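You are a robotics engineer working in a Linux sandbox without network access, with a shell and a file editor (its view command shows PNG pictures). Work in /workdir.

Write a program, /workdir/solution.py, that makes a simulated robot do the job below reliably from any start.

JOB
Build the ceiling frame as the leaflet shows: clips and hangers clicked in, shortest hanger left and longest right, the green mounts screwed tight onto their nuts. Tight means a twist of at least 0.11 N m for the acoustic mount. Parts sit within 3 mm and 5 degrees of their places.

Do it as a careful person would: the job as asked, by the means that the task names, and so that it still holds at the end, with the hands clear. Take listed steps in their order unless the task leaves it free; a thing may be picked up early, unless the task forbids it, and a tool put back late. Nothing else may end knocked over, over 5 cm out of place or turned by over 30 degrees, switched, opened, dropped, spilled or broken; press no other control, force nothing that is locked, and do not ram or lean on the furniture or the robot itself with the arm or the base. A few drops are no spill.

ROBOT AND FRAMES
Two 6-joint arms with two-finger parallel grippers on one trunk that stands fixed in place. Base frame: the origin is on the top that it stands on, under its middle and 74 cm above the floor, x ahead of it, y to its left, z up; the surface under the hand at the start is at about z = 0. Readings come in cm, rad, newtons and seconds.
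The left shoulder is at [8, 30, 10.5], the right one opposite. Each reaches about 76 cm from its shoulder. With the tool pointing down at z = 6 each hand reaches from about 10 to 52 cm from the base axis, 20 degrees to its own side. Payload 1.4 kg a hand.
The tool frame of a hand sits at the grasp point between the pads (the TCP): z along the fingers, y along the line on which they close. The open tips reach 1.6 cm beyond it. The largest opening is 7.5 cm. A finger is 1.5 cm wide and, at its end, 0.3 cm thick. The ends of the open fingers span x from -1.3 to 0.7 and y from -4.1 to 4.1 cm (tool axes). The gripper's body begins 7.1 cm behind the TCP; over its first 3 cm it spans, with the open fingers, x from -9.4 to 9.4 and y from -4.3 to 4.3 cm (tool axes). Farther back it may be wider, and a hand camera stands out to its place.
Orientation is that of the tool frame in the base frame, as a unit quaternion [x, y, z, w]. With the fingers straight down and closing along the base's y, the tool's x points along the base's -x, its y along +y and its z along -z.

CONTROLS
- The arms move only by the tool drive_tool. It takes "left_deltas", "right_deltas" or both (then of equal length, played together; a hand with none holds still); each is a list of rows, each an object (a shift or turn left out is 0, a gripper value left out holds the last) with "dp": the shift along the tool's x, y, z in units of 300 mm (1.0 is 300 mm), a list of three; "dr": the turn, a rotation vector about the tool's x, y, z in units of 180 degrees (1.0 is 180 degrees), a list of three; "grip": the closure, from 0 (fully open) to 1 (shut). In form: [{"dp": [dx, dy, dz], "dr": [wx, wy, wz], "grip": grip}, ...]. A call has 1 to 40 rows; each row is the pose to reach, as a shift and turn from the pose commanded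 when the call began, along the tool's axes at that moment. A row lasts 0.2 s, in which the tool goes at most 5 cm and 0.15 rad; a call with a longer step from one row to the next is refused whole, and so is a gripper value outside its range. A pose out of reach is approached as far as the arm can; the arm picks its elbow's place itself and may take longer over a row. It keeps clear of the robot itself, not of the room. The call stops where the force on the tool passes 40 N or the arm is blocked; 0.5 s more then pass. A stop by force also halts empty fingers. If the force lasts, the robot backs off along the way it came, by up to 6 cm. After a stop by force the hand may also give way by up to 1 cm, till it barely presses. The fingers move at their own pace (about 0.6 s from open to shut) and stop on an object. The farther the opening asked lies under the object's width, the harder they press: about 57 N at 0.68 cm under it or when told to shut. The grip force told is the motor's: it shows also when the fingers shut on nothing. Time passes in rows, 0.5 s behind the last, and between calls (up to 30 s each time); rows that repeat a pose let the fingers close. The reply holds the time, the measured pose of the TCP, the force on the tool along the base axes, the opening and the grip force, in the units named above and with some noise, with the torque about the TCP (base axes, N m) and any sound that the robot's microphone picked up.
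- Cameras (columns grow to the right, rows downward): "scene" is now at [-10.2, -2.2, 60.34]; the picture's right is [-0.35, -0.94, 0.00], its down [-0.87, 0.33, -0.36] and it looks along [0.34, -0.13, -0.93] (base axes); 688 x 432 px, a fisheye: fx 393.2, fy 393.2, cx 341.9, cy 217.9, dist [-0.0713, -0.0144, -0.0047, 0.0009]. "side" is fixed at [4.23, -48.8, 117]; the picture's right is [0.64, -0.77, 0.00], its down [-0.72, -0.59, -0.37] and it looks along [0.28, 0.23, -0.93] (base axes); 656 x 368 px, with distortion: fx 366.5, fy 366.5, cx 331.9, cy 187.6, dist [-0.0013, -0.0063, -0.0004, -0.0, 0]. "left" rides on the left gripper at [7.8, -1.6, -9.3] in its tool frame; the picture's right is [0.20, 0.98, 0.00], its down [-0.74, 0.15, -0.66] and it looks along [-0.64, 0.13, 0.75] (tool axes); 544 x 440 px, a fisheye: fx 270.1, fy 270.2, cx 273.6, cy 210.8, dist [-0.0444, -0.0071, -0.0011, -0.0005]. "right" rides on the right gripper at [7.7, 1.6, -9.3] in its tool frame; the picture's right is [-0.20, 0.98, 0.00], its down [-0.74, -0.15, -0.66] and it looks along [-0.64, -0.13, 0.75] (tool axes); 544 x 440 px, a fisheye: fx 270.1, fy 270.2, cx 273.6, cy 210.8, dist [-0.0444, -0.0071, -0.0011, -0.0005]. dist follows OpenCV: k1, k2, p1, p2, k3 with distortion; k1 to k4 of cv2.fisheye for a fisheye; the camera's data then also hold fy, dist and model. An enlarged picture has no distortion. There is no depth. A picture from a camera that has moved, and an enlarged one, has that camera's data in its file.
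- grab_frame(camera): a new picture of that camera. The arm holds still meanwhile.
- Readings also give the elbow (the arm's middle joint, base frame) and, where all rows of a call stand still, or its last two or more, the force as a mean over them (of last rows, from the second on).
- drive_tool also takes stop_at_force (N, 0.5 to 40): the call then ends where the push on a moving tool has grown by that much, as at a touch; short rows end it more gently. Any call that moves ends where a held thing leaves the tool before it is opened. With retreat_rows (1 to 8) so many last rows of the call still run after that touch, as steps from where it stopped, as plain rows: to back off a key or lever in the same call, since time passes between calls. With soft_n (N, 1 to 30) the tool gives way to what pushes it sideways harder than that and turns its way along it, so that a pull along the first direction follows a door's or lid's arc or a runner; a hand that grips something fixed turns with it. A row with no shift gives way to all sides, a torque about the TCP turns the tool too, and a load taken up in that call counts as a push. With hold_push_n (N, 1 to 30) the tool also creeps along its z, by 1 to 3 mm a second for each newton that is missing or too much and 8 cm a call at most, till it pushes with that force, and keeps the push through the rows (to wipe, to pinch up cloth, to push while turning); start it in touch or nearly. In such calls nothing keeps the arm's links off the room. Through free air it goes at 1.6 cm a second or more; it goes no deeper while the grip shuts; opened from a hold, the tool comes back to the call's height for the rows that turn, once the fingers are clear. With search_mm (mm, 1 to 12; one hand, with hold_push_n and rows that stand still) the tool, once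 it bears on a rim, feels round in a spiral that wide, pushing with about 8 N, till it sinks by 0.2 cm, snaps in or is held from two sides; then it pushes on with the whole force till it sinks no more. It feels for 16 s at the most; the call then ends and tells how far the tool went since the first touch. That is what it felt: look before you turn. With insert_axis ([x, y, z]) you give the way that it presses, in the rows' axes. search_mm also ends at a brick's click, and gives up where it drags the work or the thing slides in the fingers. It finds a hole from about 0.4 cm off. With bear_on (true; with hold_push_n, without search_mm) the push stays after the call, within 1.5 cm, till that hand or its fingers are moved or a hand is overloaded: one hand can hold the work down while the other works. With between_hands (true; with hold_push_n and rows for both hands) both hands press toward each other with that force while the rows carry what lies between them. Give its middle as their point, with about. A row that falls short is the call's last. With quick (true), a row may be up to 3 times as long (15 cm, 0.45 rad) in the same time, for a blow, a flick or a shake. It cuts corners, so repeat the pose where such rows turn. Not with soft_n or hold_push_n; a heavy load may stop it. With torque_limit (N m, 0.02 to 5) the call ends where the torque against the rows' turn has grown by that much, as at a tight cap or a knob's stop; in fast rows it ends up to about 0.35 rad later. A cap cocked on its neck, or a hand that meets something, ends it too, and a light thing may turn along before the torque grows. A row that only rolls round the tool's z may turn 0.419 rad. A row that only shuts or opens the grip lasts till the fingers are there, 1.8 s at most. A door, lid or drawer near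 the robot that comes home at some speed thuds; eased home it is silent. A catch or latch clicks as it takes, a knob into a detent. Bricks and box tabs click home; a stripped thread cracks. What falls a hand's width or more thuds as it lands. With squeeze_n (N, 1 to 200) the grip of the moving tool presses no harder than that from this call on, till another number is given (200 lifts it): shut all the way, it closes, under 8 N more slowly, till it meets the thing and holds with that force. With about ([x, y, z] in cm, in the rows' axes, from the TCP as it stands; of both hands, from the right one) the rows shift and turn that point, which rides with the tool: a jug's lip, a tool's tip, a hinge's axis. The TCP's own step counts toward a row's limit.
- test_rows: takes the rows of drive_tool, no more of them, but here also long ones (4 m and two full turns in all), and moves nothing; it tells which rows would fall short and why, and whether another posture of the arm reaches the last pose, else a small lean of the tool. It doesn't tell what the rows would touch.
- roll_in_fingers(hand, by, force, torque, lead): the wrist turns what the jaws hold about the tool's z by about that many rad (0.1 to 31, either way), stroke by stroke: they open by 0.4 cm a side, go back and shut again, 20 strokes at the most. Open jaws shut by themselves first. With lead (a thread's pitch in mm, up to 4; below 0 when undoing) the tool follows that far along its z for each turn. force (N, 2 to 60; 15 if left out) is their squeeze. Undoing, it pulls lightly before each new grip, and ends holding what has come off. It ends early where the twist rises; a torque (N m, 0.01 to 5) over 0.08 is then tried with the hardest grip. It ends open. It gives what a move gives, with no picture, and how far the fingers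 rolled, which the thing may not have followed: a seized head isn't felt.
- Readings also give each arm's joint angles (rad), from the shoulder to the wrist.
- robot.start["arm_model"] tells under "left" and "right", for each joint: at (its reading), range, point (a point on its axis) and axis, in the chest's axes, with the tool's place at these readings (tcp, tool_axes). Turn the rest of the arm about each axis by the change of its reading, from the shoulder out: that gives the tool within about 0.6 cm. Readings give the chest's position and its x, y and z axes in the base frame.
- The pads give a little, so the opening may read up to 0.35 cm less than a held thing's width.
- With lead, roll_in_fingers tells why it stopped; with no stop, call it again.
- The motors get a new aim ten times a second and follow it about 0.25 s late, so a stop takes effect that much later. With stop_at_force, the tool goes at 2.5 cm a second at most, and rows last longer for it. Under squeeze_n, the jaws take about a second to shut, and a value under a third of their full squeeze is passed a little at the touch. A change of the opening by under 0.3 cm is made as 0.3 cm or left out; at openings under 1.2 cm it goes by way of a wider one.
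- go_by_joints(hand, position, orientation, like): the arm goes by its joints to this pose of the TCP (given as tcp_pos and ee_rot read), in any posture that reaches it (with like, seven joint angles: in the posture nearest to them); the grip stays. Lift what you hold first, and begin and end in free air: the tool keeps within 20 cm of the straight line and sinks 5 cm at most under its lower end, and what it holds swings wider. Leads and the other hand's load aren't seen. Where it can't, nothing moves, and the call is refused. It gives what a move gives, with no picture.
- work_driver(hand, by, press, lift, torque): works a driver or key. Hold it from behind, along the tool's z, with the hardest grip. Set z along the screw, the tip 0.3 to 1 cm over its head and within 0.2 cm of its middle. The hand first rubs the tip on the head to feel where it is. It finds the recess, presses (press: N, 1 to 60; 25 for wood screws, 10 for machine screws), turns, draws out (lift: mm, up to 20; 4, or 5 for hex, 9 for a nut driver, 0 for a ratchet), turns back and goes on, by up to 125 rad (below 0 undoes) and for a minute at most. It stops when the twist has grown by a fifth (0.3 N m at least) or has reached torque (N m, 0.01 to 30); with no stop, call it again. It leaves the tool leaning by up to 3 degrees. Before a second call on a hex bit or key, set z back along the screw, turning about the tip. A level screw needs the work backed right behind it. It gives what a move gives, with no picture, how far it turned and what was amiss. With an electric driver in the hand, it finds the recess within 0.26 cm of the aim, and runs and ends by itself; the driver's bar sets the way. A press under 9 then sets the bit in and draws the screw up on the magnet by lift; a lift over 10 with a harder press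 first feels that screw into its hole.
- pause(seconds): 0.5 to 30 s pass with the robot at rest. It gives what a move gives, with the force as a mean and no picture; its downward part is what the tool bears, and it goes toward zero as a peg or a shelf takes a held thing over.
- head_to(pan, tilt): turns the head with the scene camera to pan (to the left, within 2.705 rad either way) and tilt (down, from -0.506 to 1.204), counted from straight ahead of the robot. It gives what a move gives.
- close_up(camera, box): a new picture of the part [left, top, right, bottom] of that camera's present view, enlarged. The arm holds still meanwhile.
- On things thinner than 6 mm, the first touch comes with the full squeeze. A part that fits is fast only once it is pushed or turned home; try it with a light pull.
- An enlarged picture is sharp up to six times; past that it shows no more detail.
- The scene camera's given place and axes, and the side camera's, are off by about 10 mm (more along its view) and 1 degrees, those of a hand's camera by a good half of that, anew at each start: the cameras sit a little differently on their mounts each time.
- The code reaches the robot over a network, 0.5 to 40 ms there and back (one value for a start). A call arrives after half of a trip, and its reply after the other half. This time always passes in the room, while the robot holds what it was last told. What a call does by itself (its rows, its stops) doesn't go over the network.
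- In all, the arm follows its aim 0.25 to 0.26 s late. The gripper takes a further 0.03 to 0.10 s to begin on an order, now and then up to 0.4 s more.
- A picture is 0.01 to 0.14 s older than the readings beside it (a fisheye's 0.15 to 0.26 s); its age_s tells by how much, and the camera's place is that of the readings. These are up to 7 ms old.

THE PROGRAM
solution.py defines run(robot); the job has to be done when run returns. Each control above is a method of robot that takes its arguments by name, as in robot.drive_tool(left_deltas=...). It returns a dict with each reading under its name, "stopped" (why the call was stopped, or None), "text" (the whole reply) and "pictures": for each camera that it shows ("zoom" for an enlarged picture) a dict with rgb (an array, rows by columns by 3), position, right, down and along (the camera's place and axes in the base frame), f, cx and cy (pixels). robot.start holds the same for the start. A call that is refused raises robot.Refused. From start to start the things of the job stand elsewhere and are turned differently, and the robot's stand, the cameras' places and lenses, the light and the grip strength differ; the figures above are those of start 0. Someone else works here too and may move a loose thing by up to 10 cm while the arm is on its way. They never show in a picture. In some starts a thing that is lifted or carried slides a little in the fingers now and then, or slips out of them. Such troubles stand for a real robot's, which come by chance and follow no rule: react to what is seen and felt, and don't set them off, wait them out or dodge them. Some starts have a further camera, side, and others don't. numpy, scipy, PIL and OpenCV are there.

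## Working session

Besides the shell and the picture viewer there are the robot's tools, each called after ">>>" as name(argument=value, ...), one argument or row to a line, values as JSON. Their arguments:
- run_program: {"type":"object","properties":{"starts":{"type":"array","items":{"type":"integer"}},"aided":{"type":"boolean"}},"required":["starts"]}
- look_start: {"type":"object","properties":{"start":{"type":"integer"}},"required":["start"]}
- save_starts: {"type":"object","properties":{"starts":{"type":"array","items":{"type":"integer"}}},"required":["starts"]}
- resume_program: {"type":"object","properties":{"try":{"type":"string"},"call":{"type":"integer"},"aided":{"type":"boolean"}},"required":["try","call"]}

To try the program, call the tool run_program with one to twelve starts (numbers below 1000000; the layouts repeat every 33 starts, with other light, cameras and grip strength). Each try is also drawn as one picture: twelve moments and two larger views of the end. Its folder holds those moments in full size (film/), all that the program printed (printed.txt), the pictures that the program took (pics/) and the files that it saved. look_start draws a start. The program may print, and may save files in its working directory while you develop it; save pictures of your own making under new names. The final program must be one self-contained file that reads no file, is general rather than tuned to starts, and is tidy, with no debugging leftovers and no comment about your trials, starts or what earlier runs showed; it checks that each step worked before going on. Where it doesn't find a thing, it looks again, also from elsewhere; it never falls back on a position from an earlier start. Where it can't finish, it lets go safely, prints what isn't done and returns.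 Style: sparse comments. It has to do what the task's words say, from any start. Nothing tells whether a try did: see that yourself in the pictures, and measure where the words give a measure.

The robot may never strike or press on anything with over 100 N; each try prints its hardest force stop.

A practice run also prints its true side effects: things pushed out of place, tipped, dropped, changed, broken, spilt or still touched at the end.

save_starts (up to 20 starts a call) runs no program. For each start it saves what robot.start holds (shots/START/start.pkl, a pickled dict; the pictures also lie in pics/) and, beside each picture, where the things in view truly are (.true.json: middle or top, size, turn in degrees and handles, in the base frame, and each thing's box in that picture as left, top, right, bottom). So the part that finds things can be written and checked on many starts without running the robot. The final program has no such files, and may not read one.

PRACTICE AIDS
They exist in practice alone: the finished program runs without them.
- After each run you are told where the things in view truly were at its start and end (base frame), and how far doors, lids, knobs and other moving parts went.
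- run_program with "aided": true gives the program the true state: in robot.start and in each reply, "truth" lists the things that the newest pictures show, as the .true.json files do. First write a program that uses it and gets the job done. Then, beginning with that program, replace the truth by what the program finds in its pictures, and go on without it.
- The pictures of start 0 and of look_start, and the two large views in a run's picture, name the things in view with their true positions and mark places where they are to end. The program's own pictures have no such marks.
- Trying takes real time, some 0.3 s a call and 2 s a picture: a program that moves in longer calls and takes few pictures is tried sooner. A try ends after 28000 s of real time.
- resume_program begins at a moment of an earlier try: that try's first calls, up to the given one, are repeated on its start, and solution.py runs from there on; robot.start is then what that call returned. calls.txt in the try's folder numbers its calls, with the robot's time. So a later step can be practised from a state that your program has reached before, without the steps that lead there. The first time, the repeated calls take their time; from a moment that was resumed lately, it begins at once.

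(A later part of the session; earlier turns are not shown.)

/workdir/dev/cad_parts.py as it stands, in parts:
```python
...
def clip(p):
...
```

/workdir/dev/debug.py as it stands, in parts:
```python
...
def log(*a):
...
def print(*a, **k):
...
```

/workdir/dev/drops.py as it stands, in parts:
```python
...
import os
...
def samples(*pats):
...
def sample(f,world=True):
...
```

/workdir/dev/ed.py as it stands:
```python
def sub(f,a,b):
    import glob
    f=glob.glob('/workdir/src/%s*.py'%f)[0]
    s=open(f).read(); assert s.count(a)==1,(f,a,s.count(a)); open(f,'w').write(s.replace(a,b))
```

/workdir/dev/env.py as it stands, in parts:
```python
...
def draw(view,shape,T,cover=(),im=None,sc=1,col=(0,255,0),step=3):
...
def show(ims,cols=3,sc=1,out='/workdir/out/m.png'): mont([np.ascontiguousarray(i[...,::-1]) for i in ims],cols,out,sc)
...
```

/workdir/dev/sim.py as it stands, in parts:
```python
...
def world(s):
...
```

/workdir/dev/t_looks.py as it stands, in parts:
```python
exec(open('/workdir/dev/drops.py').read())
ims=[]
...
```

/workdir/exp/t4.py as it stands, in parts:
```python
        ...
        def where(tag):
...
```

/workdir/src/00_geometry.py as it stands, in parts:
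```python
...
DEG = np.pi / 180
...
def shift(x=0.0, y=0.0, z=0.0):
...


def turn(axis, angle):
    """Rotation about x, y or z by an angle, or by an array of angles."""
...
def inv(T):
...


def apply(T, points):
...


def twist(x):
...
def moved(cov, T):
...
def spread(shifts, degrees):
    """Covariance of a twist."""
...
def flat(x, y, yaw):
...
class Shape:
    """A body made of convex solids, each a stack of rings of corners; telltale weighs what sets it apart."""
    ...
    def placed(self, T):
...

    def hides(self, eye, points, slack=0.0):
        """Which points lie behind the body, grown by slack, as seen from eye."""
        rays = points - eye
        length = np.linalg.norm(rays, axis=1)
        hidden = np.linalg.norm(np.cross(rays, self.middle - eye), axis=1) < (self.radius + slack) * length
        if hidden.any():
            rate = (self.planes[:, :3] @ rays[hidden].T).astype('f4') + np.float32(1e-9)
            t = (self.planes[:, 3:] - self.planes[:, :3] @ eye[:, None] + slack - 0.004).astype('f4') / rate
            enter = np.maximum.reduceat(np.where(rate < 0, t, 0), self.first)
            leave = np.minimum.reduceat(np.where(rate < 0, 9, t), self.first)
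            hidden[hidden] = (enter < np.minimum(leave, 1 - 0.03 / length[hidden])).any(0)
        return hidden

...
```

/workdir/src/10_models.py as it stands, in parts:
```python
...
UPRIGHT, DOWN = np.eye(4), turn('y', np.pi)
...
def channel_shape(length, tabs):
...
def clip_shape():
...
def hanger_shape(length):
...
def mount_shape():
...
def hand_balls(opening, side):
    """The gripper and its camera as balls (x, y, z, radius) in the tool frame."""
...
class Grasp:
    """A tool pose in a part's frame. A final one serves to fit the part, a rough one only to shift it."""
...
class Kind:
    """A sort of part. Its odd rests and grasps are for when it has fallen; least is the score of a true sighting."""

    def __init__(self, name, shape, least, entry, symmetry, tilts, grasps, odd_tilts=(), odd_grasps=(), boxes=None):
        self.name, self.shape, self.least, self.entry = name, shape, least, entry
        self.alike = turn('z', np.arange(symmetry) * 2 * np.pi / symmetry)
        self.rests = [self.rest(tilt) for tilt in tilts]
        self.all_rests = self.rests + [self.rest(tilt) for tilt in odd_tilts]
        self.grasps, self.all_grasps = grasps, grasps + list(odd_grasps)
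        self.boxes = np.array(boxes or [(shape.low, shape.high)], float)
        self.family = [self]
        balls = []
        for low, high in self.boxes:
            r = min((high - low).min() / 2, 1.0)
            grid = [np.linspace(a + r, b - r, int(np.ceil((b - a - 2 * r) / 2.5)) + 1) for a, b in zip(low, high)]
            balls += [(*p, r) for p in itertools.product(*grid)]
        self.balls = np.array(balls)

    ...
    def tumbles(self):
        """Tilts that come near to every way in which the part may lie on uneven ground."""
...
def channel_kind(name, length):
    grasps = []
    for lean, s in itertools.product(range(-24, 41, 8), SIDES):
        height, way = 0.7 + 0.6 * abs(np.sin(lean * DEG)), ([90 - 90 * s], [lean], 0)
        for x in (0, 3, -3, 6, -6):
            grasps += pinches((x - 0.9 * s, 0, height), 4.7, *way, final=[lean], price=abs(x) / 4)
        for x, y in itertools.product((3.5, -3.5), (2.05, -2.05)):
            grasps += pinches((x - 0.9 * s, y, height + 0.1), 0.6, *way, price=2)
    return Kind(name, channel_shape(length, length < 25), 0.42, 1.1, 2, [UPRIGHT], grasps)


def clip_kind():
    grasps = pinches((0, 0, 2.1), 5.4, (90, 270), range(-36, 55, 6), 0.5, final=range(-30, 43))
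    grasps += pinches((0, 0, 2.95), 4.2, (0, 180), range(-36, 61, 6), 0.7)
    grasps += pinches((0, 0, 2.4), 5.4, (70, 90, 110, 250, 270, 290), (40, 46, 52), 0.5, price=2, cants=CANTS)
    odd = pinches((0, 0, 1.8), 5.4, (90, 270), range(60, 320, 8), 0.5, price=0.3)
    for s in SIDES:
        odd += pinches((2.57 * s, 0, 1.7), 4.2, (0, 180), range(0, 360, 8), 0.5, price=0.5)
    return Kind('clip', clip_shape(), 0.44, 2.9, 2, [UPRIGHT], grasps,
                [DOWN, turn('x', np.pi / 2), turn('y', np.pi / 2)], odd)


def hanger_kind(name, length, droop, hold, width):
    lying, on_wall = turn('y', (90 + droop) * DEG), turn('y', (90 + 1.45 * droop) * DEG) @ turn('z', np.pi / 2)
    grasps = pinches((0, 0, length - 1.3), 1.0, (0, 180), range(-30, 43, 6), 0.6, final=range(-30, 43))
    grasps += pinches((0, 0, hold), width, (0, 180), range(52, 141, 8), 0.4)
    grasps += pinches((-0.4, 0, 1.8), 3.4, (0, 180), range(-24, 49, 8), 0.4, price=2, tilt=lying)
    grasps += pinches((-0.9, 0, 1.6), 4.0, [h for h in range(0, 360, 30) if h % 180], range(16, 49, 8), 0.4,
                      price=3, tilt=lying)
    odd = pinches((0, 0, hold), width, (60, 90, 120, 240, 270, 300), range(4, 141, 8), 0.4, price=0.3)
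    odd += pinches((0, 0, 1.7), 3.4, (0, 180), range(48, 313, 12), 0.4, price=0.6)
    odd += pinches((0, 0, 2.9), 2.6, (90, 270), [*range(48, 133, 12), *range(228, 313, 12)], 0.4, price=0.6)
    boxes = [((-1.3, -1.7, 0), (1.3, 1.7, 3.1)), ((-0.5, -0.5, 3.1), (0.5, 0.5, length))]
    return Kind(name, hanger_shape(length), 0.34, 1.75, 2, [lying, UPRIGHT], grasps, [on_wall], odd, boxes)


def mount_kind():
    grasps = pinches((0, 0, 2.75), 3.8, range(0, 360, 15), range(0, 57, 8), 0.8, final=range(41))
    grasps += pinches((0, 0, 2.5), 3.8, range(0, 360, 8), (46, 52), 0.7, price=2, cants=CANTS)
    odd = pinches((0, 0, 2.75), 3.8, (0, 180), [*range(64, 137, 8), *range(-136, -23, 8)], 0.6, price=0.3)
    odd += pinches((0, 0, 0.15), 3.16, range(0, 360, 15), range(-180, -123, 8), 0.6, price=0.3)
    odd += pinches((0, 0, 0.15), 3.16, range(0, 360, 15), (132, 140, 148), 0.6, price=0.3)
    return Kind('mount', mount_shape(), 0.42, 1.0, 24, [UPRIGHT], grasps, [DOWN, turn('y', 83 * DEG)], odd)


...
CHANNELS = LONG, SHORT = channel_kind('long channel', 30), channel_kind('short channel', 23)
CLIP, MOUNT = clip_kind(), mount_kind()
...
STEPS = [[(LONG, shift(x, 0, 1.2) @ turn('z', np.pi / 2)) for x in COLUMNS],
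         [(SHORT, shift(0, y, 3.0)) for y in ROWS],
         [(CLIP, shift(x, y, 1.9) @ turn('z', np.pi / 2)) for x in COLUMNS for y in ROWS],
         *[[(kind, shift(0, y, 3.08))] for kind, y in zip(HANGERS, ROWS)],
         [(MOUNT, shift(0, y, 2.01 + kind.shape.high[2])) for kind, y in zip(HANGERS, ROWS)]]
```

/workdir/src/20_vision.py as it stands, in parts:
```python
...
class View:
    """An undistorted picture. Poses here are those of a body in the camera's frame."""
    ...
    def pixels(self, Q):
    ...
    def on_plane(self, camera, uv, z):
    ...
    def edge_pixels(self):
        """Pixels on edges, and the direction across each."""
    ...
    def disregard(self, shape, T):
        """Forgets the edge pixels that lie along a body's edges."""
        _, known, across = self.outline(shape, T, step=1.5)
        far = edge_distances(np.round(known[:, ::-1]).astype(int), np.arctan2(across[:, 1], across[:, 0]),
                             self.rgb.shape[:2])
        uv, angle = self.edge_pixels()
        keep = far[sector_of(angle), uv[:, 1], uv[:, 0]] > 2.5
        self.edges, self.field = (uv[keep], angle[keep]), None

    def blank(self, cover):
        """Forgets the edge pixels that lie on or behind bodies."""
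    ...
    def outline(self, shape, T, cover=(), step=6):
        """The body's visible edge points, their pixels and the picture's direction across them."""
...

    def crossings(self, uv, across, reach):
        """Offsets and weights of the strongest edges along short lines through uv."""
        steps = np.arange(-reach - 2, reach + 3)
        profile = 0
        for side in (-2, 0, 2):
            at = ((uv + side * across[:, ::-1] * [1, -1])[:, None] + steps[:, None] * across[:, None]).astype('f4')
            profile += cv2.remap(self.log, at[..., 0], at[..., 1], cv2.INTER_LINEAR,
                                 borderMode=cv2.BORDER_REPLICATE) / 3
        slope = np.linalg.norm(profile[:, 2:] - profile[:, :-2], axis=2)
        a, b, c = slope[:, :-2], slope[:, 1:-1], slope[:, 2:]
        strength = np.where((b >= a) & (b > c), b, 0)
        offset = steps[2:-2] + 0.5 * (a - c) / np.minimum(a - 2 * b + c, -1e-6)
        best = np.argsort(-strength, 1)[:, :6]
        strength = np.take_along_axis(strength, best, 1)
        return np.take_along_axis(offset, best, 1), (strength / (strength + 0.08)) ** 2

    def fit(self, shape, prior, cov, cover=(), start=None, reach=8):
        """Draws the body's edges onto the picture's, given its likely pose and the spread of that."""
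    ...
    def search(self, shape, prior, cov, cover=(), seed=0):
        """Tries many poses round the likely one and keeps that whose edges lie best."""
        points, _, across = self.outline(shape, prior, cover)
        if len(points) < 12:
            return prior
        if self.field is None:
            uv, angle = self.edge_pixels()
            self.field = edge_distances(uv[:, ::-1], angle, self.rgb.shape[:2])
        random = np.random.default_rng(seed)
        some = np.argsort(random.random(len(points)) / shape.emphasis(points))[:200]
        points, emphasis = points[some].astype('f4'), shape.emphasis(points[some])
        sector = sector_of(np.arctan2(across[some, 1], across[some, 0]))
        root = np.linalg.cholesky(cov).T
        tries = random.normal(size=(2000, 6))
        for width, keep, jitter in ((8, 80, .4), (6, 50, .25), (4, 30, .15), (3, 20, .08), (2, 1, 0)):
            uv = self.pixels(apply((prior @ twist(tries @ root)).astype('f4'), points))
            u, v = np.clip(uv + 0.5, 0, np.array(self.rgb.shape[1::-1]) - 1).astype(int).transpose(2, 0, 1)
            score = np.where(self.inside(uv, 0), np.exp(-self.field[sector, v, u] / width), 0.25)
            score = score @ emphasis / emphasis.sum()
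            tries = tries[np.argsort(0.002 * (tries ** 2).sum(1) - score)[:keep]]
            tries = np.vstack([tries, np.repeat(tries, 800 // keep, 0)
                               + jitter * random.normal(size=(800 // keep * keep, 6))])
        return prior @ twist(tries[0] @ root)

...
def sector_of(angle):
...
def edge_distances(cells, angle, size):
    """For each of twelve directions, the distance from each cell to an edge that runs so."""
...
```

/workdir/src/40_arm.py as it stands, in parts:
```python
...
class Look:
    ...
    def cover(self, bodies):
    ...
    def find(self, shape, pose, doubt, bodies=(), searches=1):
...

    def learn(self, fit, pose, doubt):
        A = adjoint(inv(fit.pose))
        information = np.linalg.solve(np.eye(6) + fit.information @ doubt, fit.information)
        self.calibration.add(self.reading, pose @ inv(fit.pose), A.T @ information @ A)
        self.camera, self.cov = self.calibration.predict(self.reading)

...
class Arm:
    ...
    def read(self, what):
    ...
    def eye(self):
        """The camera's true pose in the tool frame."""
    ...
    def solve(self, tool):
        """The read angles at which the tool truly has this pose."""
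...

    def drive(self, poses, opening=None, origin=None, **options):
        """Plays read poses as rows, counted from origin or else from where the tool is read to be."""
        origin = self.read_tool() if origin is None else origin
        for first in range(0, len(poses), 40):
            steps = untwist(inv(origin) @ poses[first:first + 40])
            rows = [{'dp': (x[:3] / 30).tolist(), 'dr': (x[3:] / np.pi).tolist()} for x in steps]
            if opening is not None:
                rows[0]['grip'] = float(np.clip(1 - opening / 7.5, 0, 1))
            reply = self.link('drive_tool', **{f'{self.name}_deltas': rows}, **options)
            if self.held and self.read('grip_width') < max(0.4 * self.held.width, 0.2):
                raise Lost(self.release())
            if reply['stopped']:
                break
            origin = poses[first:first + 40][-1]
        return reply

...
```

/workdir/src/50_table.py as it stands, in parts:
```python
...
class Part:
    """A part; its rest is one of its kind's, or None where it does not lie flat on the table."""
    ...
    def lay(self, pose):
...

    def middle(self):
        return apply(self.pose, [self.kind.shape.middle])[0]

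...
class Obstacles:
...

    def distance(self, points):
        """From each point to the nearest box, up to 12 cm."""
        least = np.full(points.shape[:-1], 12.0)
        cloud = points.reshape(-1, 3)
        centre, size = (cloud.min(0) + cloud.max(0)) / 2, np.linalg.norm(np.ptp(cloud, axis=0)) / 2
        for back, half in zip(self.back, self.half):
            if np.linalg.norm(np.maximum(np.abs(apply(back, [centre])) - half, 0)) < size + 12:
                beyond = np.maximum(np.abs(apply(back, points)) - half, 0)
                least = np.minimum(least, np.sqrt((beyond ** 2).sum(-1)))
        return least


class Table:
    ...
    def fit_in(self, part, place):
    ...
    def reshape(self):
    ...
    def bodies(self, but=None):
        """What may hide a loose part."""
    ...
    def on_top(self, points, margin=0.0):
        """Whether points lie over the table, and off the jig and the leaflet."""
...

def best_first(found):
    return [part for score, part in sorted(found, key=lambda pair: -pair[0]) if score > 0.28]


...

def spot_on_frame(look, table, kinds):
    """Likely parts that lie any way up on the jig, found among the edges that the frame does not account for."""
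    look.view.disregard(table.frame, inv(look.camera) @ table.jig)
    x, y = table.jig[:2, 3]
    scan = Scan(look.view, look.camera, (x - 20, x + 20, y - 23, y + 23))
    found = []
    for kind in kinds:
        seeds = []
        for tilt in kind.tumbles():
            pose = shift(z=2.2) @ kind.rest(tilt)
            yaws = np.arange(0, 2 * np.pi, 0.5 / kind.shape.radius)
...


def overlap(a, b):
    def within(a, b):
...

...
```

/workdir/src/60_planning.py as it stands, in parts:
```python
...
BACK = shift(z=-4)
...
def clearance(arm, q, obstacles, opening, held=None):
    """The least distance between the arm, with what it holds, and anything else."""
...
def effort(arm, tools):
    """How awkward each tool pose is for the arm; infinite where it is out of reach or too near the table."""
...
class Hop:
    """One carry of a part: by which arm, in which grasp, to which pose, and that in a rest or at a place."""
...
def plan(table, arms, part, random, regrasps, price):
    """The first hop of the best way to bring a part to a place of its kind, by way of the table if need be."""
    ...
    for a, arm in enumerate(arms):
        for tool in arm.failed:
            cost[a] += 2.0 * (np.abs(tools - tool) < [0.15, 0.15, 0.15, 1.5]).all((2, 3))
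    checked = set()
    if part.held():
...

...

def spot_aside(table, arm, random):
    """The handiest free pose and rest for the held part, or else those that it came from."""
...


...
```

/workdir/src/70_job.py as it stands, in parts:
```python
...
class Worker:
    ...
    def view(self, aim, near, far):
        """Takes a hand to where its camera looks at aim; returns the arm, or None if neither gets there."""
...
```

View /workdir/out/m.png

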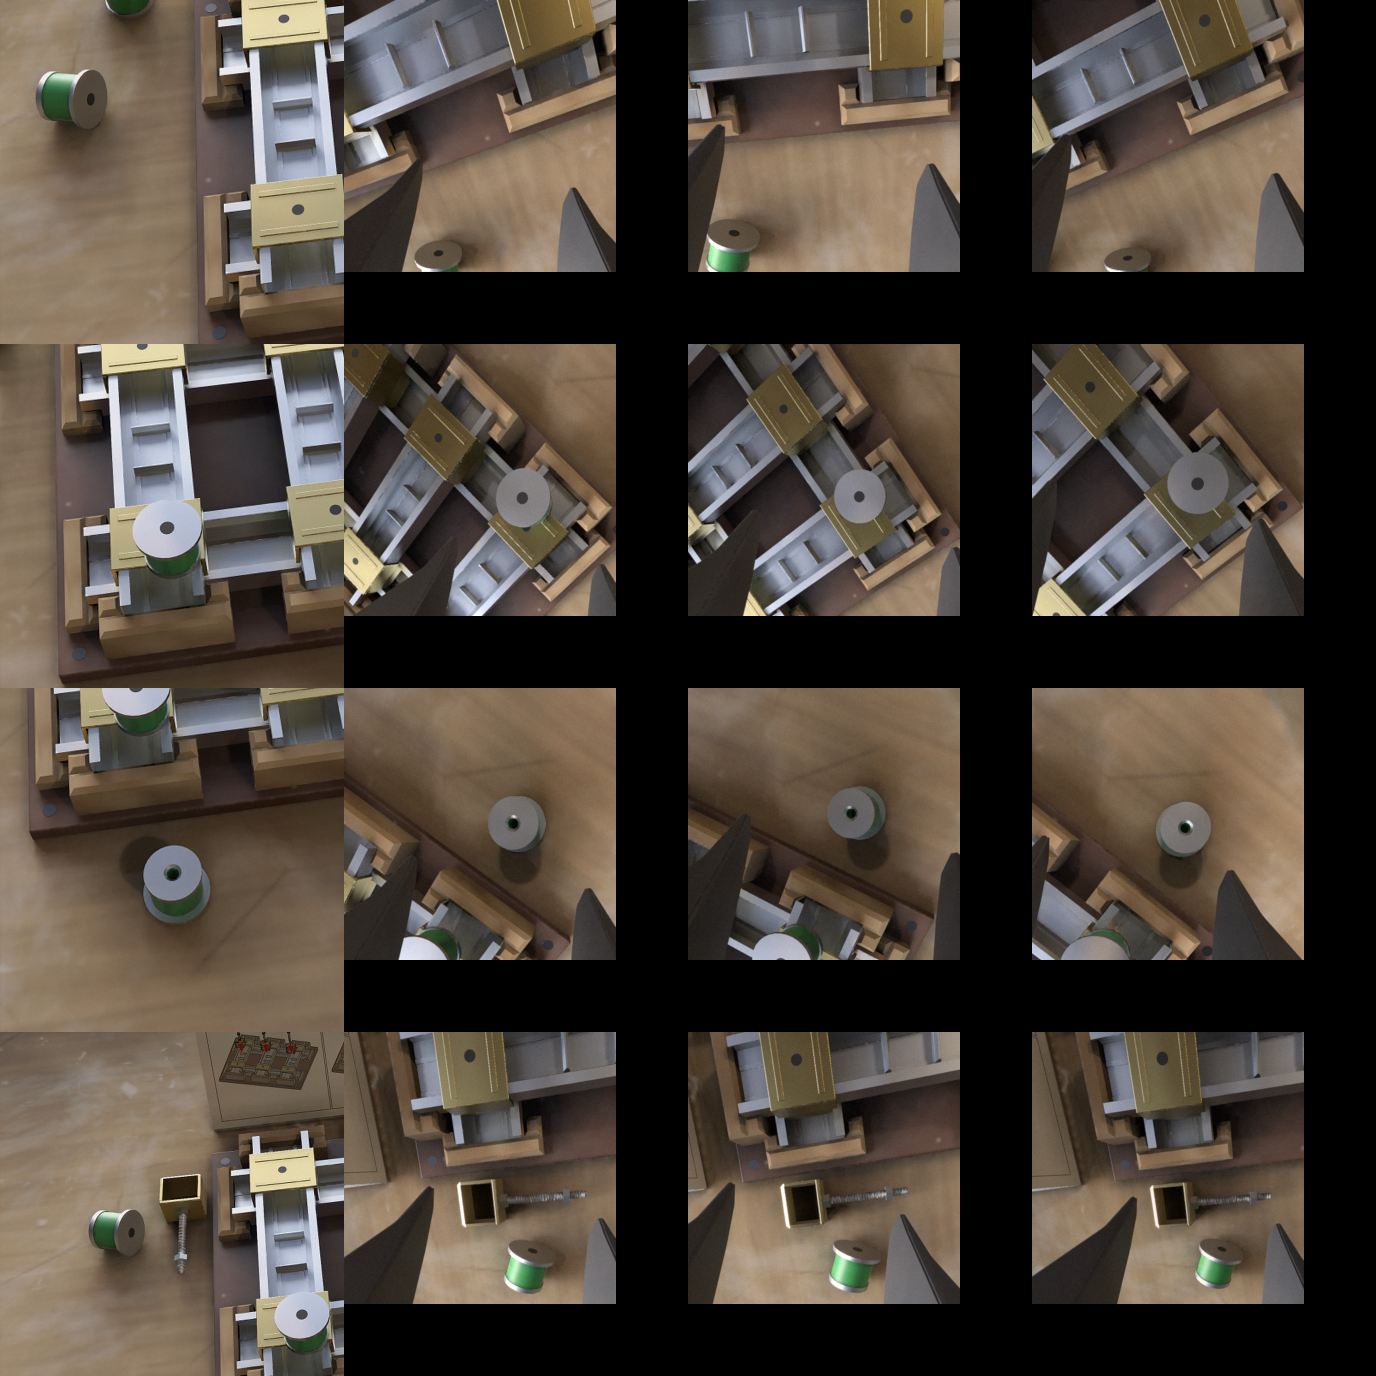

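```bash
cd /workdir && cat > /tmp/new.py <<'EOF'
def changes(before, after, size, cover):
    """Pixels, strongest first, round which two pictures from one place differ; size is a part's, in pixels."""
    old, new = before.view, after.view
    rows, columns = new.log.shape[:2]
    rays = np.dstack([(np.dstack(np.meshgrid(range(columns), range(rows))) - new.centre) / new.f, np.ones((rows, columns))])
    at = old.pixels(rays @ new.given[:3, :3].T @ old.given[:3, :3]).astype('f4')
    was = cv2.remap(old.log, at[..., 0], at[..., 1], cv2.INTER_LINEAR, borderMode=cv2.BORDER_REPLICATE)
    was += np.median(new.log - was, (0, 1))
    near = np.ones((3, 3))
    beyond = sum(np.maximum(np.maximum(a - cv2.dilate(b, near), cv2.erode(b, near) - a), 0)
                 for a, b in ((was, new.log), (new.log, was)))
    strength = np.minimum(np.linalg.norm(beyond, axis=2), 0.5) * ~new.mask(cover, 9)
    strength = cv2.GaussianBlur(strength.astype('f4'), (0, 0), size)
    v, u = np.nonzero((strength >= cv2.dilate(strength, np.ones((2 * int(size) + 1,) * 2))) & (strength > 0.01))
    return np.c_[u, v], strength[v, u]


class Tumble:
    """Slides a shape, turned any way, through the space round a point, over the edges of several pictures."""
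    CELL = 0.2

    def __init__(self, looks, shape, around):
        self.shape, self.layers = shape, []
        for look in looks:
            back = inv(look.camera)
            scale = look.view.f / apply(back, [around])[0, 2] * self.CELL
            uv, angle = look.view.edge_pixels()
            size = (np.array(look.view.rgb.shape[:2]) / scale).astype(int) + 2
            far = edge_distances(np.round(uv[:, ::-1] / scale).astype(int), angle, size) * self.CELL
            self.layers.append((look.view, back, scale, far))

    def slide(self, pose, steps, width):
        ...
EOF
grep -n "blank\|disregard\|tumbles" src/*.py
```

```text
src/10_models.py:121:    def tumbles(self):
src/20_vision.py:37:    def disregard(self, shape, T):
src/20_vision.py:46:    def blank(self, cover):
src/50_table.py:184:    look.view.blank(look.cover(bodies))
src/50_table.py:204:    look.view.disregard(table.frame, inv(look.camera) @ table.jig)
src/50_table.py:210:        for tilt in kind.tumbles():
```

```bash
cd /workdir && python3 - <<'EOF'
import sys; sys.path.insert(0,'dev')
from ed import sub
sub('20','''    def blank(self, cover):
        """Forgets the edge pixels that lie on or behind bodies."""
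        mask = np.zeros(self.rgb.shape[:2], 'u1')
        for shape, T, _ in cover:
            for solid in shape.placed(T):
                corners = self.pixels(solid.reshape(-1, 3)).clip(-9999, 9999).astype('i4')
                if solid[..., 2].min() > 1:
                    cv2.fillConvexPoly(mask, cv2.convexHull(corners), 1)
        uv, angle = self.edge_pixels()
        keep = cv2.dilate(mask, np.ones((5, 5)))[uv[:, 1], uv[:, 0]] == 0
        self.edges = uv[keep], angle[keep]
''','''    def beside(self, cover):
        """Which pixels lie neither on nor behind bodies."""
        mask = np.zeros(self.rgb.shape[:2], 'u1')
        for shape, T, _ in cover:
            for solid in shape.placed(T):
                corners = self.pixels(solid.reshape(-1, 3)).clip(-9999, 9999).astype('i4')
                if solid[..., 2].min() > 1:
                    cv2.fillConvexPoly(mask, cv2.convexHull(corners), 1)
        return cv2.dilate(mask, np.ones((5, 5))) == 0

    def blank(self, cover):
        uv, angle = self.edge_pixels()
        keep = self.beside(cover)[uv[:, 1], uv[:, 0]]
        self.edges = uv[keep], angle[keep]

    def change_from(self, earlier):
        """How much each pixel differs from a picture that was taken from the same place."""
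        u, v = np.meshgrid(*map(np.arange, self.rgb.shape[1::-1]))
        rays = np.dstack([u - self.centre[0], v - self.centre[1], np.full(u.shape, self.f)])
        at = earlier.pixels(rays @ self.given[:3, :3].T @ earlier.given[:3, :3]).astype('f4')
        was = cv2.remap(earlier.log, at[..., 0], at[..., 1], cv2.INTER_LINEAR, borderMode=cv2.BORDER_REPLICATE)
        was += np.median(self.log - was, (0, 1))
        beyond = [np.maximum(np.maximum(a - cv2.dilate(b, None), cv2.erode(b, None) - a), 0)
                  for a, b in ((was, self.log), (self.log, was))]
        return np.linalg.norm(np.maximum(*beyond), axis=2)
''')
open('src/20_vision.py','a').write('''

class Slider:
    """Slides a shape, turned any way, through the space round a point, over the edges of several pictures."""
    CELL, RIM = 0.2, 50

    def __init__(self, looks, shape, around):
        self.shape, self.layers = shape, []
        for look in looks:
            back = inv(look.camera)
            scale = look.view.f / apply(back, [around])[0, 2] * self.CELL
            uv, angle = look.view.edge_pixels()
            far = edge_distances(np.round(uv[:, ::-1] / scale).astype(int) + self.RIM, angle,
                                 (np.array(look.view.rgb.shape[:2]) / scale).astype(int) + 2 * self.RIM + 2)
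            near = [np.exp(-0.5 * (far * self.CELL / width) ** 2) for width in (0.35, 0.2)]
            near = [layer * (1 - 0.4 * np.roll(layer, 6, 0)) - 0.25 for layer in near]
            self.layers.append((look.view, back, scale, near))

    def best(self, pose, shifts, fine):
        """The best score among shifts of a pose, and the pose shifted so."""
        total, middle = np.zeros(len(shifts)), apply(pose, [self.shape.middle])
        for view, back, scale, near in self.layers:
            _, uv, across = view.outline(self.shape, back @ pose, step=2.5 * scale)
            moves = (view.pixels(apply(back, middle + shifts)) - view.pixels(apply(back, middle))) / scale
            moves = np.round(moves).astype(int).clip(1 - self.RIM, self.RIM - 1)
            reach = np.abs(moves).max() + 1
            windows = np.lib.stride_tricks.sliding_window_view(near[fine], (2 * reach + 1,) * 2, (1, 2))
            u, v = np.round(uv / scale).astype(int).T + self.RIM - reach
            scores = cv2.dilate(windows[sector_of(np.arctan2(across[:, 1], across[:, 0])), v, u].sum(0), None)
            total += scores[moves[:, 1] + reach, moves[:, 0] + reach]
        return total.max(), shift(*shifts[total.argmax()]) @ pose
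''')
sub('10','''    def tumbles(self):
        """Tilts that come near to every way in which the part may lie on uneven ground."""
        leans = np.arange(0, 23 if self in CHANNELS else 181, 22.5) * DEG
        return [turn('y', lean) @ turn('z', roll) for lean in leans for roll in np.linspace(
            0, np.pi, 1 if self is MOUNT else max(2 * round(4 * np.sin(lean)), 1), endpoint=False)]
''','''    def jolt(self, random, far):
        """A random turn about the part's middle that moves its ends by about far."""
        half = self.shape.high - self.shape.middle
        angles = np.minimum(far / np.sqrt(half @ half - half ** 2), 0.45) * random.normal(size=3)
        return shift(*self.shape.middle) @ twist(np.r_[0, 0, 0, angles]) @ shift(*-self.shape.middle)
''')
s=open('src/50_table.py').read()
a=s.index('def spot_on_frame'); b=s.index('def overlap')
s=s[:a]+'''def changed_spots(before, after, table, part, arms):
    """Points, the likeliest first, at which a part that has just gone missing may have turned up."""
    view = after.view
    change = np.minimum(view.change_from(before.view), 0.5) * view.beside(before.cover(arms) + after.cover(arms))
    change *= np.where(view.beside(after.cover([(part.kind.shape, before.pose)])), 1, 0.2)
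    size = part.kind.shape.radius * view.f / 140
    change = cv2.GaussianBlur(change.astype('f4'), (0, 0), size)
    v, u = np.nonzero((change >= cv2.dilate(change, np.ones((2 * int(size) + 9,) * 2))) & (change > 0.01))
    low, high = (np.c_[view.on_plane(after.camera, np.c_[u, v], z), np.full(len(u), z)] for z in (1.5, 4))
    x, y, _ = apply(inv(table.jig), high).T
    spots = np.where(((np.abs(x) < 14.5) & (np.abs(y) < 18))[:, None], high, low)
    chance = change[v, u] / (1 + (np.linalg.norm((spots - part.middle())[:, :2], axis=1) / 30) ** 2)
    return [spots[i] for i in np.argsort(-chance) if table.on_top(low[i]) or spots[i, 2] > 2]


def grid(*ranges):
    return np.array(list(itertools.product(*(np.arange(low, high + 0.01, 0.4) for low, high in ranges))))


def find_fallen(looks, kind, around, bodies, random):
    """The pose, any way up, of a part near a point that several pictures bear out best, and their fits."""
    for look in looks:
        for shape, T, _ in look.cover(bodies):
            look.view.disregard(shape, T)
    slider = Slider(looks, kind.shape, around)
    wide, close = grid((-4, 4), (-4, 4), (0.8 - around[2], 3.2)), grid(*[(-0.8, 0.8)] * 3)
    seeds = []
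    for rest in kind.all_rests * int(250 * kind.shape.radius / len(kind.all_rests)):
        pose = turn('z', random.uniform(0, 2 * np.pi)) @ rest @ kind.jolt(random, random.uniform(0, 3.5))
        seeds.append(slider.best(shift(*around - apply(pose, [kind.shape.middle])[0]) @ pose, wide, False))
    climbed = []
    for _, pose in sorted(seeds, key=lambda seed: -seed[0])[:40]:
        best = slider.best(pose, close, True)
        for far in np.geomspace(0.6, 0.15, 20):
            best = max(best, slider.best(best[1] @ kind.jolt(random, far), close, True), key=lambda seed: seed[0])
        climbed.append(best)
    found = []
    for _, pose in sorted(climbed, key=lambda seed: -seed[0])[:12]:
        for _ in range(2):
            doubt, fits = spread(0.4, 20 / kind.shape.radius), []
            for look in looks:
                fits.append(look.find(kind.shape, pose, doubt, bodies, 0))
                pose, doubt = fits[-1].world, look.doubt_after(fits[-1], doubt)
        found.append((sum(fit.count * (fit.score - 0.3) / look.view.f * fit.pose[2, 3] for fit, look in zip(fits, looks)), pose, fits))
    return sorted(found, key=lambda f: -f[0]), sorted(climbed, key=lambda seed: -seed[0])


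'''+s[b:]
open('src/50_table.py','w').write(s)
sub('40','''    def learn(self, fit, pose, doubt):''','''    def doubt_after(self, fit, doubt):
        own = moved(self.cov, inv(fit.pose))
        return np.linalg.inv(np.linalg.inv(doubt) + np.linalg.solve(np.eye(6) + fit.information @ own, fit.information))

    def learn(self, fit, pose, doubt):''')
EOF
cat > dev/t_fall.py <<'EOF'
exec(open('/workdir/dev/drops.py').read())
ims=[]; files=samples(*sys.argv[1].split(','))
for i in eval(sys.argv[2]):
    if i>=len(files): break
    d=sample(files[i]); w=d['w']; kind=d['kind']; View.locate=_locate
    part=Part(kind,None,shift(*d['fell']-kind.shape.middle)); b=d['before'][0]; b.pose=d['old']
    arms=[(Shape(s),np.eye(4)) for s in d['arms']]
    spots=changed_spots(b,d['after'][0],w.table,part,arms)
    err=[np.round(s-d['spot'],1).tolist() for s in spots[:3]]
    around=min(spots,key=lambda s:np.linalg.norm(s-d['spot']))
    t=time.time(); looks=d['looks'][:3]
    found,climbed=find_fallen(looks,kind,around,w.table.bodies(),np.random.default_rng(0))
    sc,pose,fits=found[0]; mid=apply(pose,[kind.shape.middle])[0]
    print(i,d['tag'],kind.name,'spots',err,'| t %.0f'%(time.time()-t),'err',(mid-d['spot']).round(1),'tilt %.0f'%(np.arccos(pose[2,2])/DEG),[t['tilt'] for t in d['truth']],'%.1f'%sc,[round(f.score,2) for f in fits],[round(c[0]) for c in climbed[:40:8]],[round(f[0],1) for f in found[::3]])
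    for l,f in list(zip(looks,fits))[:2]: ims.append(cv2.resize(draw(l.view,kind.shape,f.pose,l.cover(w.table.bodies()),step=2),(400,400),interpolation=cv2.INTER_AREA))
show(ims,4,1)
EOF
python3 dev/t_fall.py '043*' 'range(1,6)'
```

```text
721: 1 043/55:721 mount spots [[-0.3, 0.8, -2.5], [12.0, 28.7, -5.0], [-13.4, 0.3, -5.0]] | t 6 err [-1.7  0.8  0.2] tilt 0 [0] 4.7 [np.float64(0.63), np.float64(0.62), np.float64(0.79)] [137, 135, 133, 129, 84] [np.float64(4.7), np.float64(4.7), np.float64(4.6), np.float64(4.6)]
749: 2 043/55:749 mount spots [[-1.8, 0.9, 0.0], [25.7, 12.8, 0.0], [3.3, -16.2, 2.5]] | t 5 err [-1.8  0.7  0.5] tilt 180 [180] 3.5 [np.float64(0.54), np.float64(0.72), np.float64(0.65)] [126, 123, 122, 120, 118] [np.float64(3.5), np.float64(3.5), np.float64(0.0), np.float64(-0.4)]
779: 3 043/55:779 medium hanger spots [[-2.4, 0.6, 0.2], [1.8, 29.8, 0.2], [-17.5, -29.3, 2.7]] | t 7 err [-1.3  1.  -0.2] tilt 90 [90] 7.1 [np.float64(0.58), np.float64(0.55), np.float64(0.57)] [149, 139, 124, 120, 104] [np.float64(7.1), np.float64(7.1), np.float64(7.0), np.float64(7.0)]
806: 4 043/55:806 long hanger spots [[-3.9, -2.4, 0.2], [-12.2, 11.0, 0.2], [-8.9, -20.3, 2.7]] | t 7 err [-1.6  0.8 -0.1] tilt 99 [99] 7.0 [np.float64(0.6), np.float64(0.64), np.float64(0.61)] [157, 146, 132, 128, 126] [np.float64(7.0), np.float64(6.8), np.float64(6.8), np.float64(6.8)]
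839: 5 043/55:839 short hanger spots [[-3.0, 1.6, -0.1], [9.9, 40.5, -0.1], [-11.6, -17.9, -0.1]] | t 6 err [-1.5  0.8 -0.2] tilt 94 [94] 1.3 [np.float64(0.29), np.float64(0.27), np.float64(0.51)] [132, 120, 106, 98, 88] [np.float64(1.3), np.float64(1.2), np.float64(0.5), np.float64(-1.7)]
```

```bash
cd /workdir && python3 - <<'EOF'
import sys; sys.path.insert(0,'dev')
from ed import sub
sub('10','''    def __init__(self, name, shape, least, entry, symmetry, tilts, grasps, odd_tilts=(), odd_grasps=(), boxes=None):
        self.name, self.shape, self.least, self.entry = name, shape, least, entry
''','''    def __init__(self, name, shape, least, entry, symmetry, tilts, grasps, spans, odd_tilts=(), odd_grasps=(),
                 boxes=None):
        self.name, self.shape, self.least, self.entry, self.spans = name, shape, least, entry, spans
''')
sub('10','''    return Kind(name, channel_shape(length, length < 25), 0.42, 1.1, 2, [UPRIGHT], grasps)''',
'''    spans = [(shift(x, 0, 1.1), 4.7) for x in range(-9, 10, 3)]
    return Kind(name, channel_shape(length, length < 25), 0.42, 1.1, 2, [UPRIGHT], grasps, spans)''')
sub('10','''    return Kind('clip', clip_shape(), 0.44, 2.9, 2, [UPRIGHT], grasps,
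''','''    spans = [(shift(0, y, z) @ turn('z', np.pi / 2), 5.4) for y in (-1.2, 0, 1.2) for z in (1.2, 2.3)]
    spans += [(shift(x, 0, z), 4.2) for x, z in ((0, 2.95), (1.5, 2.95), (2.57, 2.6), (2.57, 1.6))]
    return Kind('clip', clip_shape(), 0.44, 2.9, 2, [UPRIGHT], grasps, spans,
''')
sub('10','''    return Kind(name, hanger_shape(length), 0.34, 1.75, 2, [lying, UPRIGHT], grasps, [on_wall], odd, boxes)''',
'''    spans = [(shift(z=z), 3.4) for z in (1, 2.2)] + [(shift(z=z) @ turn('z', np.pi / 2), 2.6) for z in (0.3, 2.9)]
    spans += [(shift(z=z) @ turn('z', a * DEG), 0.6) for z in (4.6, length - 2.5) for a in range(0, 180, 45)]
    return Kind(name, hanger_shape(length), 0.34, 1.75, 2, [lying, UPRIGHT], grasps, spans, [on_wall], odd, boxes)''')
sub('10','''    return Kind('mount', mount_shape(), 0.42, 1.0, 24, [UPRIGHT], grasps, [DOWN, turn('y', 83 * DEG)], odd)''',
'''    spans = [(shift(z=z), width) for z, width in ((0.15, 3.16), (1.4, 2.9), (2.75, 3.8))]
    spans += [(shift(0.7, 0, 1.45) @ turn('x', np.pi / 2), 2.9)]
    return Kind('mount', mount_shape(), 0.42, 1.0, 24, [UPRIGHT], grasps, spans, [DOWN, turn('y', 83 * DEG)], odd)''')
sub('00','''    def hides(self, eye, points, slack=0.0):''','''    def distance(self, points):
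        """No more than the distance from each point to the body; below 0 inside it."""
        return np.maximum.reduceat(points @ self.planes[:, :3].T - self.planes[:, 3], self.first, -1).min(-1)

    def hides(self, eye, points, slack=0.0):''')
sub('60','''def spot_aside(table, arm, random):''','''def snatch(table, arms, part, random, count=30000):
    """A first hop for a part that is hemmed in: the roomiest of many rough grasps from all sides."""
    kind, obstacles = part.kind, table.obstacles(but=[part])
    which = random.integers(len(kind.spans), size=count)
    cants, depths = random.uniform(-0.45, 0.45, count), random.uniform(0.2, 0.9, count)
    holds = (random.choice(kind.alike, count) @ np.array([span for span, _ in kind.spans])[which]
             @ turn('x', np.pi * random.integers(2, size=count)) @ turn('y', random.uniform(0, 2 * np.pi, count))
             @ turn('x', cants) @ twist(np.outer(depths - 1.6, (0, 0, 1, 0, 0, 0))))
    tools = part.pose @ holds
    hops = []
    for arm, (i, (_, width)) in itertools.product(arms, enumerate(kind.spans)):
        some = np.flatnonzero(which == i)
        cost = effort(arm, tools[some]) + effort(arm, tools[some] @ BACK) + arm.reluctance(tools[some])
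        some, cost = some[np.isfinite(cost)], cost[np.isfinite(cost)]
        if len(some):
            balls = hand_balls(width + 1.1, arm.side)
            own = (kind.shape.distance(apply(holds[some], balls[:, :3])) - balls[:, 3]).min(1)
            way = np.array([tools[some] @ shift(z=-back) for back in (0, 1, 2.5, 4)] + [shift(z=1.5) @ tools[some]])
            room = clearance(arm, arm.solve(way), obstacles, width + 1.1).min(0)
            cost += 4 * np.abs(cants[some]) - 2 * depths[some] + 1 / np.clip(room + 0.2, 1e-3, 1.5)
            hops += [Hop(c, part, arm, Grasp(holds[j], width, False, 2), part.pose, part.rest)
                     for c, j in zip(cost, some) if c < 99 and own[some == j] > 0]
    return min(hops, key=lambda hop: hop.cost, default=None)


def spot_aside(table, arm, random):''')
sub('60','''        for tool in arm.failed:
            cost[a] += 2.0 * (np.abs(tools - tool) < [0.15, 0.15, 0.15, 1.5]).all((2, 3))
''','''        cost[a] += arm.reluctance(tools)
''')
sub('40','''    def drive(self, poses, opening=None''','''    def reluctance(self, tools):
        """A price on tool poses like those in which something has gone wrong."""
        return sum(2.0 * (np.abs(tools - tool) < [0.15, 0.15, 0.15, 1.5]).all((-1, -2)) for tool in self.failed)

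    def drive(self, poses, opening=None''')
EOF
cat > dev/t_snatch.py <<'EOF'
exec(open('/workdir/dev/sim.py').read())
rng=np.random.default_rng(0)
def built(s,upto):
    w=world(s); t=w.table
    for kind,place in [x for st in STEPS for x in st][:upto]:
        p=next((p for p in t.loose if p.kind is kind),None)
        if p is None: p=Part(kind,None,np.eye(4)); t.loose.append(p)
        t.fit_in(p,place); p.fast=True
    t.loose=[]; return w
def surface(kind):
    sh=kind.shape; return np.vstack([sh.starts+(sh.ends-sh.starts)*f for f in (0,.25,.5,.75)])
def settle(w,kind,xy,rest):
    P=surface(kind)
    for _ in range(300):
        pose=flat(*xy(),rng.uniform(0,6.3))@shift(z=1.21)@rest
        if w.table.frame.distance(apply(pose,P)).min()>0: return w.table.jig@pose
kind,upto=KIND,int(sys.argv[2]) if False else None
EOF
sed -i '$d' dev/t_snatch.py; cat >> dev/t_snatch.py <<'EOF'
for kind,upto in ((MOUNT,14),(MOUNT,16),(CLIP,10)):
  for ri,rest in enumerate(kind.all_rests):
    res=[]
    for s in (0,3,7,16,22,25,9,12):
        w=built(s,upto); sy=rng.choice((-1,1))
        pose=settle(w,kind,lambda:(rng.uniform(-3.5,3.5),sy*rng.uniform(3.5,7)),rest)
        if pose is None: continue
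        part=Part(kind,None,pose); part.vague=False; w.table.loose=[part]
        t=time.time(); h=snatch(w.table,w.arms,part,rng); t=time.time()-t
        h0=plan(w.table,w.arms,part,rng,2,4)
        if h:
            T=pose@h.grasp.pose; room=clearance(h.arm,h.arm.solve(T),w.table.obstacles([part]),h.grasp.width+1.1)
        res.append(('P' if h0 else '-')+('%.1f/%.1f'%(h.cost,room) if h else 'none')+'(%.0f)'%(inv(w.table.jig)@pose)[0,3])
    print(kind.name,upto,ri,' '.join(res),'t %.1f'%t)
EOF
python3 dev/t_snatch.py
```

```text
mount 14 0 P0.5/0.5(2) P-0.3/0.6(-2) P0.4/0.4(-2) P1.3/0.3(-2) P-0.0/0.9(-0) -1.0/0.6(-3) P0.4/0.4(0) P2.1/0.1(1) t 1.8
mount 14 1 --0.0/0.9(1) -0.6/0.5(0) -0.9/0.5(-1) -1.3/0.5(1) -0.7/0.5(3) -0.7/0.3(3) -0.7/0.4(3) -0.1/0.8(1) t 1.5
mount 14 2 -1.4/0.2(3) -0.6/0.3(-3) -2.1/0.2(-2) -1.7/0.3(-1) -1.2/0.3(-0) -1.8/0.1(-1) -1.3/0.3(4) -2.9/0.1(-1) t 2.4
mount 16 0 -11.4/-0.1(1) -6.3/0.0(-1) -11.4/-0.1(1) -3.2/0.1(2) -5.9/0.0(2) -3.4/0.1(1) -5.6/0.0(2) -10.4/-0.1(2) t 1.5
mount 16 1 -2.3/0.2(3) -26.7/-0.2(-0) -2.9/0.2(-0) -none(0) -3.7/0.1(0) -5.2/0.1(0) -23.2/-0.2(-2) -33.2/0.0(-1) t 1.5
mount 16 2 -19.8/-0.1(-1) -4.6/0.0(-3) -2.2/0.3(-3) -6.0/0.0(-0) -12.3/-0.1(0) -4.5/0.1(-0) -none(1) -6.1/-0.0(3) t 2.5
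clip 10 0 P0.4/0.7(2) -0.8/0.5(-0) -1.6/0.2(2) -0.5/0.4(1) P-0.6/1.2(1) P-0.2/0.6(0) -0.6/0.5(1) -4.3/0.0(-0) t 1.9
clip 10 1 --0.2/0.6(-0) -25.7/-0.2(1) -0.9/0.5(-0) -1.6/0.1(1) -3.9/0.2(-2) -0.8/0.3(-1) --0.2/0.5(1) -0.3/0.3(-1) t 2.4
clip 10 2 -2.5/0.4(1) -1.5/0.2(1) -23.9/-0.2(0) P-0.3/0.7(-1) -2.4/0.4(-1) -2.8/0.3(1) P-0.1/0.7(1) -5.0/0.1(0) t 1.6
clip 10 3 P-0.4/0.8(1) P-0.7/1.0(1) P-0.4/0.9(-2) P-0.9/1.5(-0) P-0.4/0.9(1) P-0.5/0.7(-0) P-0.4/0.9(-0) P-0.6/0.9(-3) t 1.5
```

```bash
cd /workdir && python3 - <<'EOF'
import sys; sys.path.insert(0,'dev')
from ed import sub
# ---- table
s=open('src/50_table.py').read()
a=s.index('def changed_spots'); b=s.index('def overlap')
s=s[:a]+'''def changed_spots(before, after, table, part, cover):
    """Points, the likeliest first, at which the table has changed between two pictures by the head."""
    view = after.view
    change = np.minimum(view.change_from(before.view), 0.5) * view.beside(after.cover(cover))
    change *= np.where(view.beside(before.riders), 1, 0.2)
    size = part.kind.shape.radius * view.f / 140
    change = cv2.GaussianBlur(change.astype('f4'), (0, 0), size)
    v, u = np.nonzero((change >= cv2.dilate(change, np.ones((2 * int(size) + 9,) * 2))) & (change > 0.01))
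    low, high = (np.c_[view.on_plane(after.camera, np.c_[u, v], z), np.full(len(u), z)] for z in (1.5, 4))
    on_jig = (np.abs(apply(inv(table.jig), high)[:, :2]) < (14.5, 18)).all(1)
    spots = np.where(on_jig[:, None], high, low)
    chance = change[v, u] / (1 + (np.linalg.norm((spots - part.middle())[:, :2], axis=1) / 30) ** 2)
    log('CHANGES', [(spots[i].round(0).tolist(), round(float(change[v[i], u[i]]), 3)) for i in np.argsort(-chance)[:5]])
    return [spots[i] for i in np.argsort(-chance) if on_jig[i] or table.on_top(low[i])]


def grid(*ranges):
    return np.array(list(itertools.product(*(np.arange(low, high + 0.01, 0.4) for low, high in ranges))))


def find_fallen(looks, kind, around, bodies, random):
    """How well several pictures bear out a part that lies any way up near a point, and its pose."""
    for look in looks:
        look.view.blank(look.riders)
        for shape, pose in bodies:
            look.view.disregard(shape, inv(look.camera) @ pose)
    slider = Slider(looks, kind.shape, around)
    wide, close = grid((-4, 4), (-4, 4), (0.8 - around[2], 3.2)), grid(*[(-0.8, 0.8)] * 3)
    seeds, climbed, found = [], [], []
    for rest in kind.all_rests * int(250 * kind.shape.radius / len(kind.all_rests)):
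        pose = turn('z', random.uniform(0, 2 * np.pi)) @ rest @ kind.jolt(random, random.uniform(0, 3.5))
        seeds.append(slider.best(shift(*around - apply(pose, [kind.shape.middle])[0]) @ pose, wide, False))
    for _, pose in sorted(seeds, key=score_of, reverse=True)[:40]:
        best = slider.best(pose, close, True)
        for far in np.geomspace(0.6, 0.15, 20):
            best = max(best, slider.best(best[1] @ kind.jolt(random, far), close, True), key=score_of)
        climbed.append(best)
    for _, pose in sorted(climbed, key=score_of, reverse=True)[:12]:
        for _ in range(2):
            doubt, fits = spread(0.4, 20 / kind.shape.radius), []
            for look in looks:
                fits.append(look.find(kind.shape, pose, doubt, bodies, 0))
                pose, doubt = fits[-1].world, look.doubt_after(fits[-1], doubt)
        hits = np.concatenate([look.view.hits(kind.shape, fit.pose, look.cover(bodies)) for look, fit in zip(looks, fits)])
        found.append(((hits - 0.2).sum(), hits.sum() / (len(hits) + 20), pose, fits))
    return max(found, key=score_of)[1:]


'''+s[b:]
s=s.replace('''def best_first(found):
    return [part for score, part in sorted(found, key=lambda pair: -pair[0]) if score > 0.28]
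''','''def score_of(entry):
    return entry[0]


def best_first(found):
    return [part for score, part in sorted(found, key=score_of, reverse=True) if score > 0.28]
''')
open('src/50_table.py','w').write(s)
sub('50','''    def middle(self):''','''    def settle(self, pose):
        """Takes on any pose, and with it the rest that it is in, if it is in one."""
        self.rest, self.pose = None, pose
        middle = self.middle()
        for rest in self.kind.all_rests:
            upward = ((pose @ self.kind.alike)[:, 2, :3] @ rest[2, :3]).max()
            height = apply(rest, [self.kind.shape.middle])[0, 2]
            if upward > np.cos(min(0.18, 0.6 / self.kind.shape.radius)) and middle[2] < height + 0.7:
                self.rest = rest
        self.lay(pose)

    def middle(self):''')
sub('20','''    def crossings(self''','''    def hits(self, shape, T, cover):
        """For the body's visible edge points, a quarter of a cm apart, whether a remembered edge runs there."""
        _, uv, across = self.outline(shape, T, cover, 0.25 * self.f / T[2, 3])
        u, v = np.round(uv).astype(int).T
        return self.distances()[sector_of(np.arctan2(across[:, 1], across[:, 0])), v, u] < 2.5

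    def crossings(self''')
sub('20','''        if self.field is None:
            uv, angle = self.edge_pixels()
            self.field = edge_distances(uv[:, ::-1], angle, self.rgb.shape[:2])
''','')
sub('20','np.exp(-self.field[sector, v, u] / width)','np.exp(-self.distances()[sector, v, u] / width)')
sub('20','''    def disregard(self, shape, T):''','''    def distances(self):
        if self.field is None:
            uv, angle = self.edge_pixels()
            self.field = edge_distances(uv[:, ::-1], angle, self.rgb.shape[:2])
        return self.field

    def disregard(self, shape, T):''')
sub('20','''        self.edges = uv[keep], angle[keep]

    def change_from''','''        self.edges, self.field = (uv[keep], angle[keep]), None

    def change_from''')
EOF
cat > dev/t_fall.py <<'EOF'
exec(open('/workdir/dev/drops.py').read())
ims=[]; files=samples(*sys.argv[1].split(','))
for i in eval(sys.argv[2]):
  for off in eval(sys.argv[3]):
    if i>=len(files): break
    d=sample(files[i]); w=d['w']; kind=d['kind']; View.locate=_locate
    around=d['spot']+(-1.6,.8,0)+np.array(off)
    t=time.time(); looks=d['looks'][:3]
    sc,pose,fits=find_fallen(looks,kind,around,w.table.bodies(),np.random.default_rng(0)); mid=apply(pose,[kind.shape.middle])[0]
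    p=Part(kind,None,pose); p.settle(pose)
    print(i,d['tag'],kind.name,'| t %.0f'%(time.time()-t),'err',(mid-d['spot']).round(1),'tilt %.0f'%(np.arccos(pose[2,2])/DEG),[t['tilt'] for t in d['truth']],'%.2f'%sc,[float(round(f.score,2)) for f in fits],p.rest is not None)
    for l,f in list(zip(looks,fits))[:2]: ims.append(cv2.resize(draw(l.view,kind.shape,f.pose,l.cover(w.table.bodies()),step=2),(400,400),interpolation=cv2.INTER_AREA))
show(ims,4,1)
EOF
python3 dev/t_fall.py '043*' 'range(1,6)' '[(2,1,0)]';  python3 dev/t_fall.py '043*' '(0,1,3)' '[(0,-8,1),(7,-5,0)]'
```

```text
721: 1 043/55:721 mount | t 6 err [-1.7  0.8  0.2] tilt 0 [0] 0.91 [0.61, 0.63, 0.79] False
749: 2 043/55:749 mount | t 5 err [-1.8  0.7  0.5] tilt 180 [180] 0.89 [0.53, 0.72, 0.64] True
779: 3 043/55:779 medium hanger | t 7 err [-1.3  1.  -0.2] tilt 90 [90] 0.89 [0.58, 0.55, 0.57] True
806: 4 043/55:806 long hanger | t 7 err [-1.6  0.7 -0.1] tilt 99 [99] 0.88 [0.6, 0.64, 0.6] True
839: 5 043/55:839 short hanger | t 6 err [-1.5  0.7 -0.1] tilt 92 [94] 0.72 [0.4, 0.3, 0.59] True
692: 0 043/55:692 mount | t 5 err [-4.5 -5.7  1.3] tilt 101 [] 0.36 [0.17, 0.37, 0.16] False
692: 0 043/55:692 mount | t 5 err [ 5.5 -6.7 -0.6] tilt 53 [] 0.43 [0.13, 0.11, 0.07] False
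721: 1 043/55:721 mount | t 7 err [ 0.3 -8.5 -2.1] tilt 76 [0] 0.71 [0.37, 0.48, 0.43] False
721: 1 043/55:721 mount | t 7 err [ 0.2 -8.4 -1.9] tilt 100 [0] 0.62 [0.23, 0.35, 0.42] False
779: 3 043/55:779 medium hanger | t 8 err [ 1.4 -2.4  0. ] tilt 91 [90] 0.52 [0.38, 0.31, 0.26] False
779: 3 043/55:779 medium hanger | t 7 err [ 4.1  0.7 -1.2] tilt 114 [90] 0.52 [0.19, 0.13, 0.16] False
```

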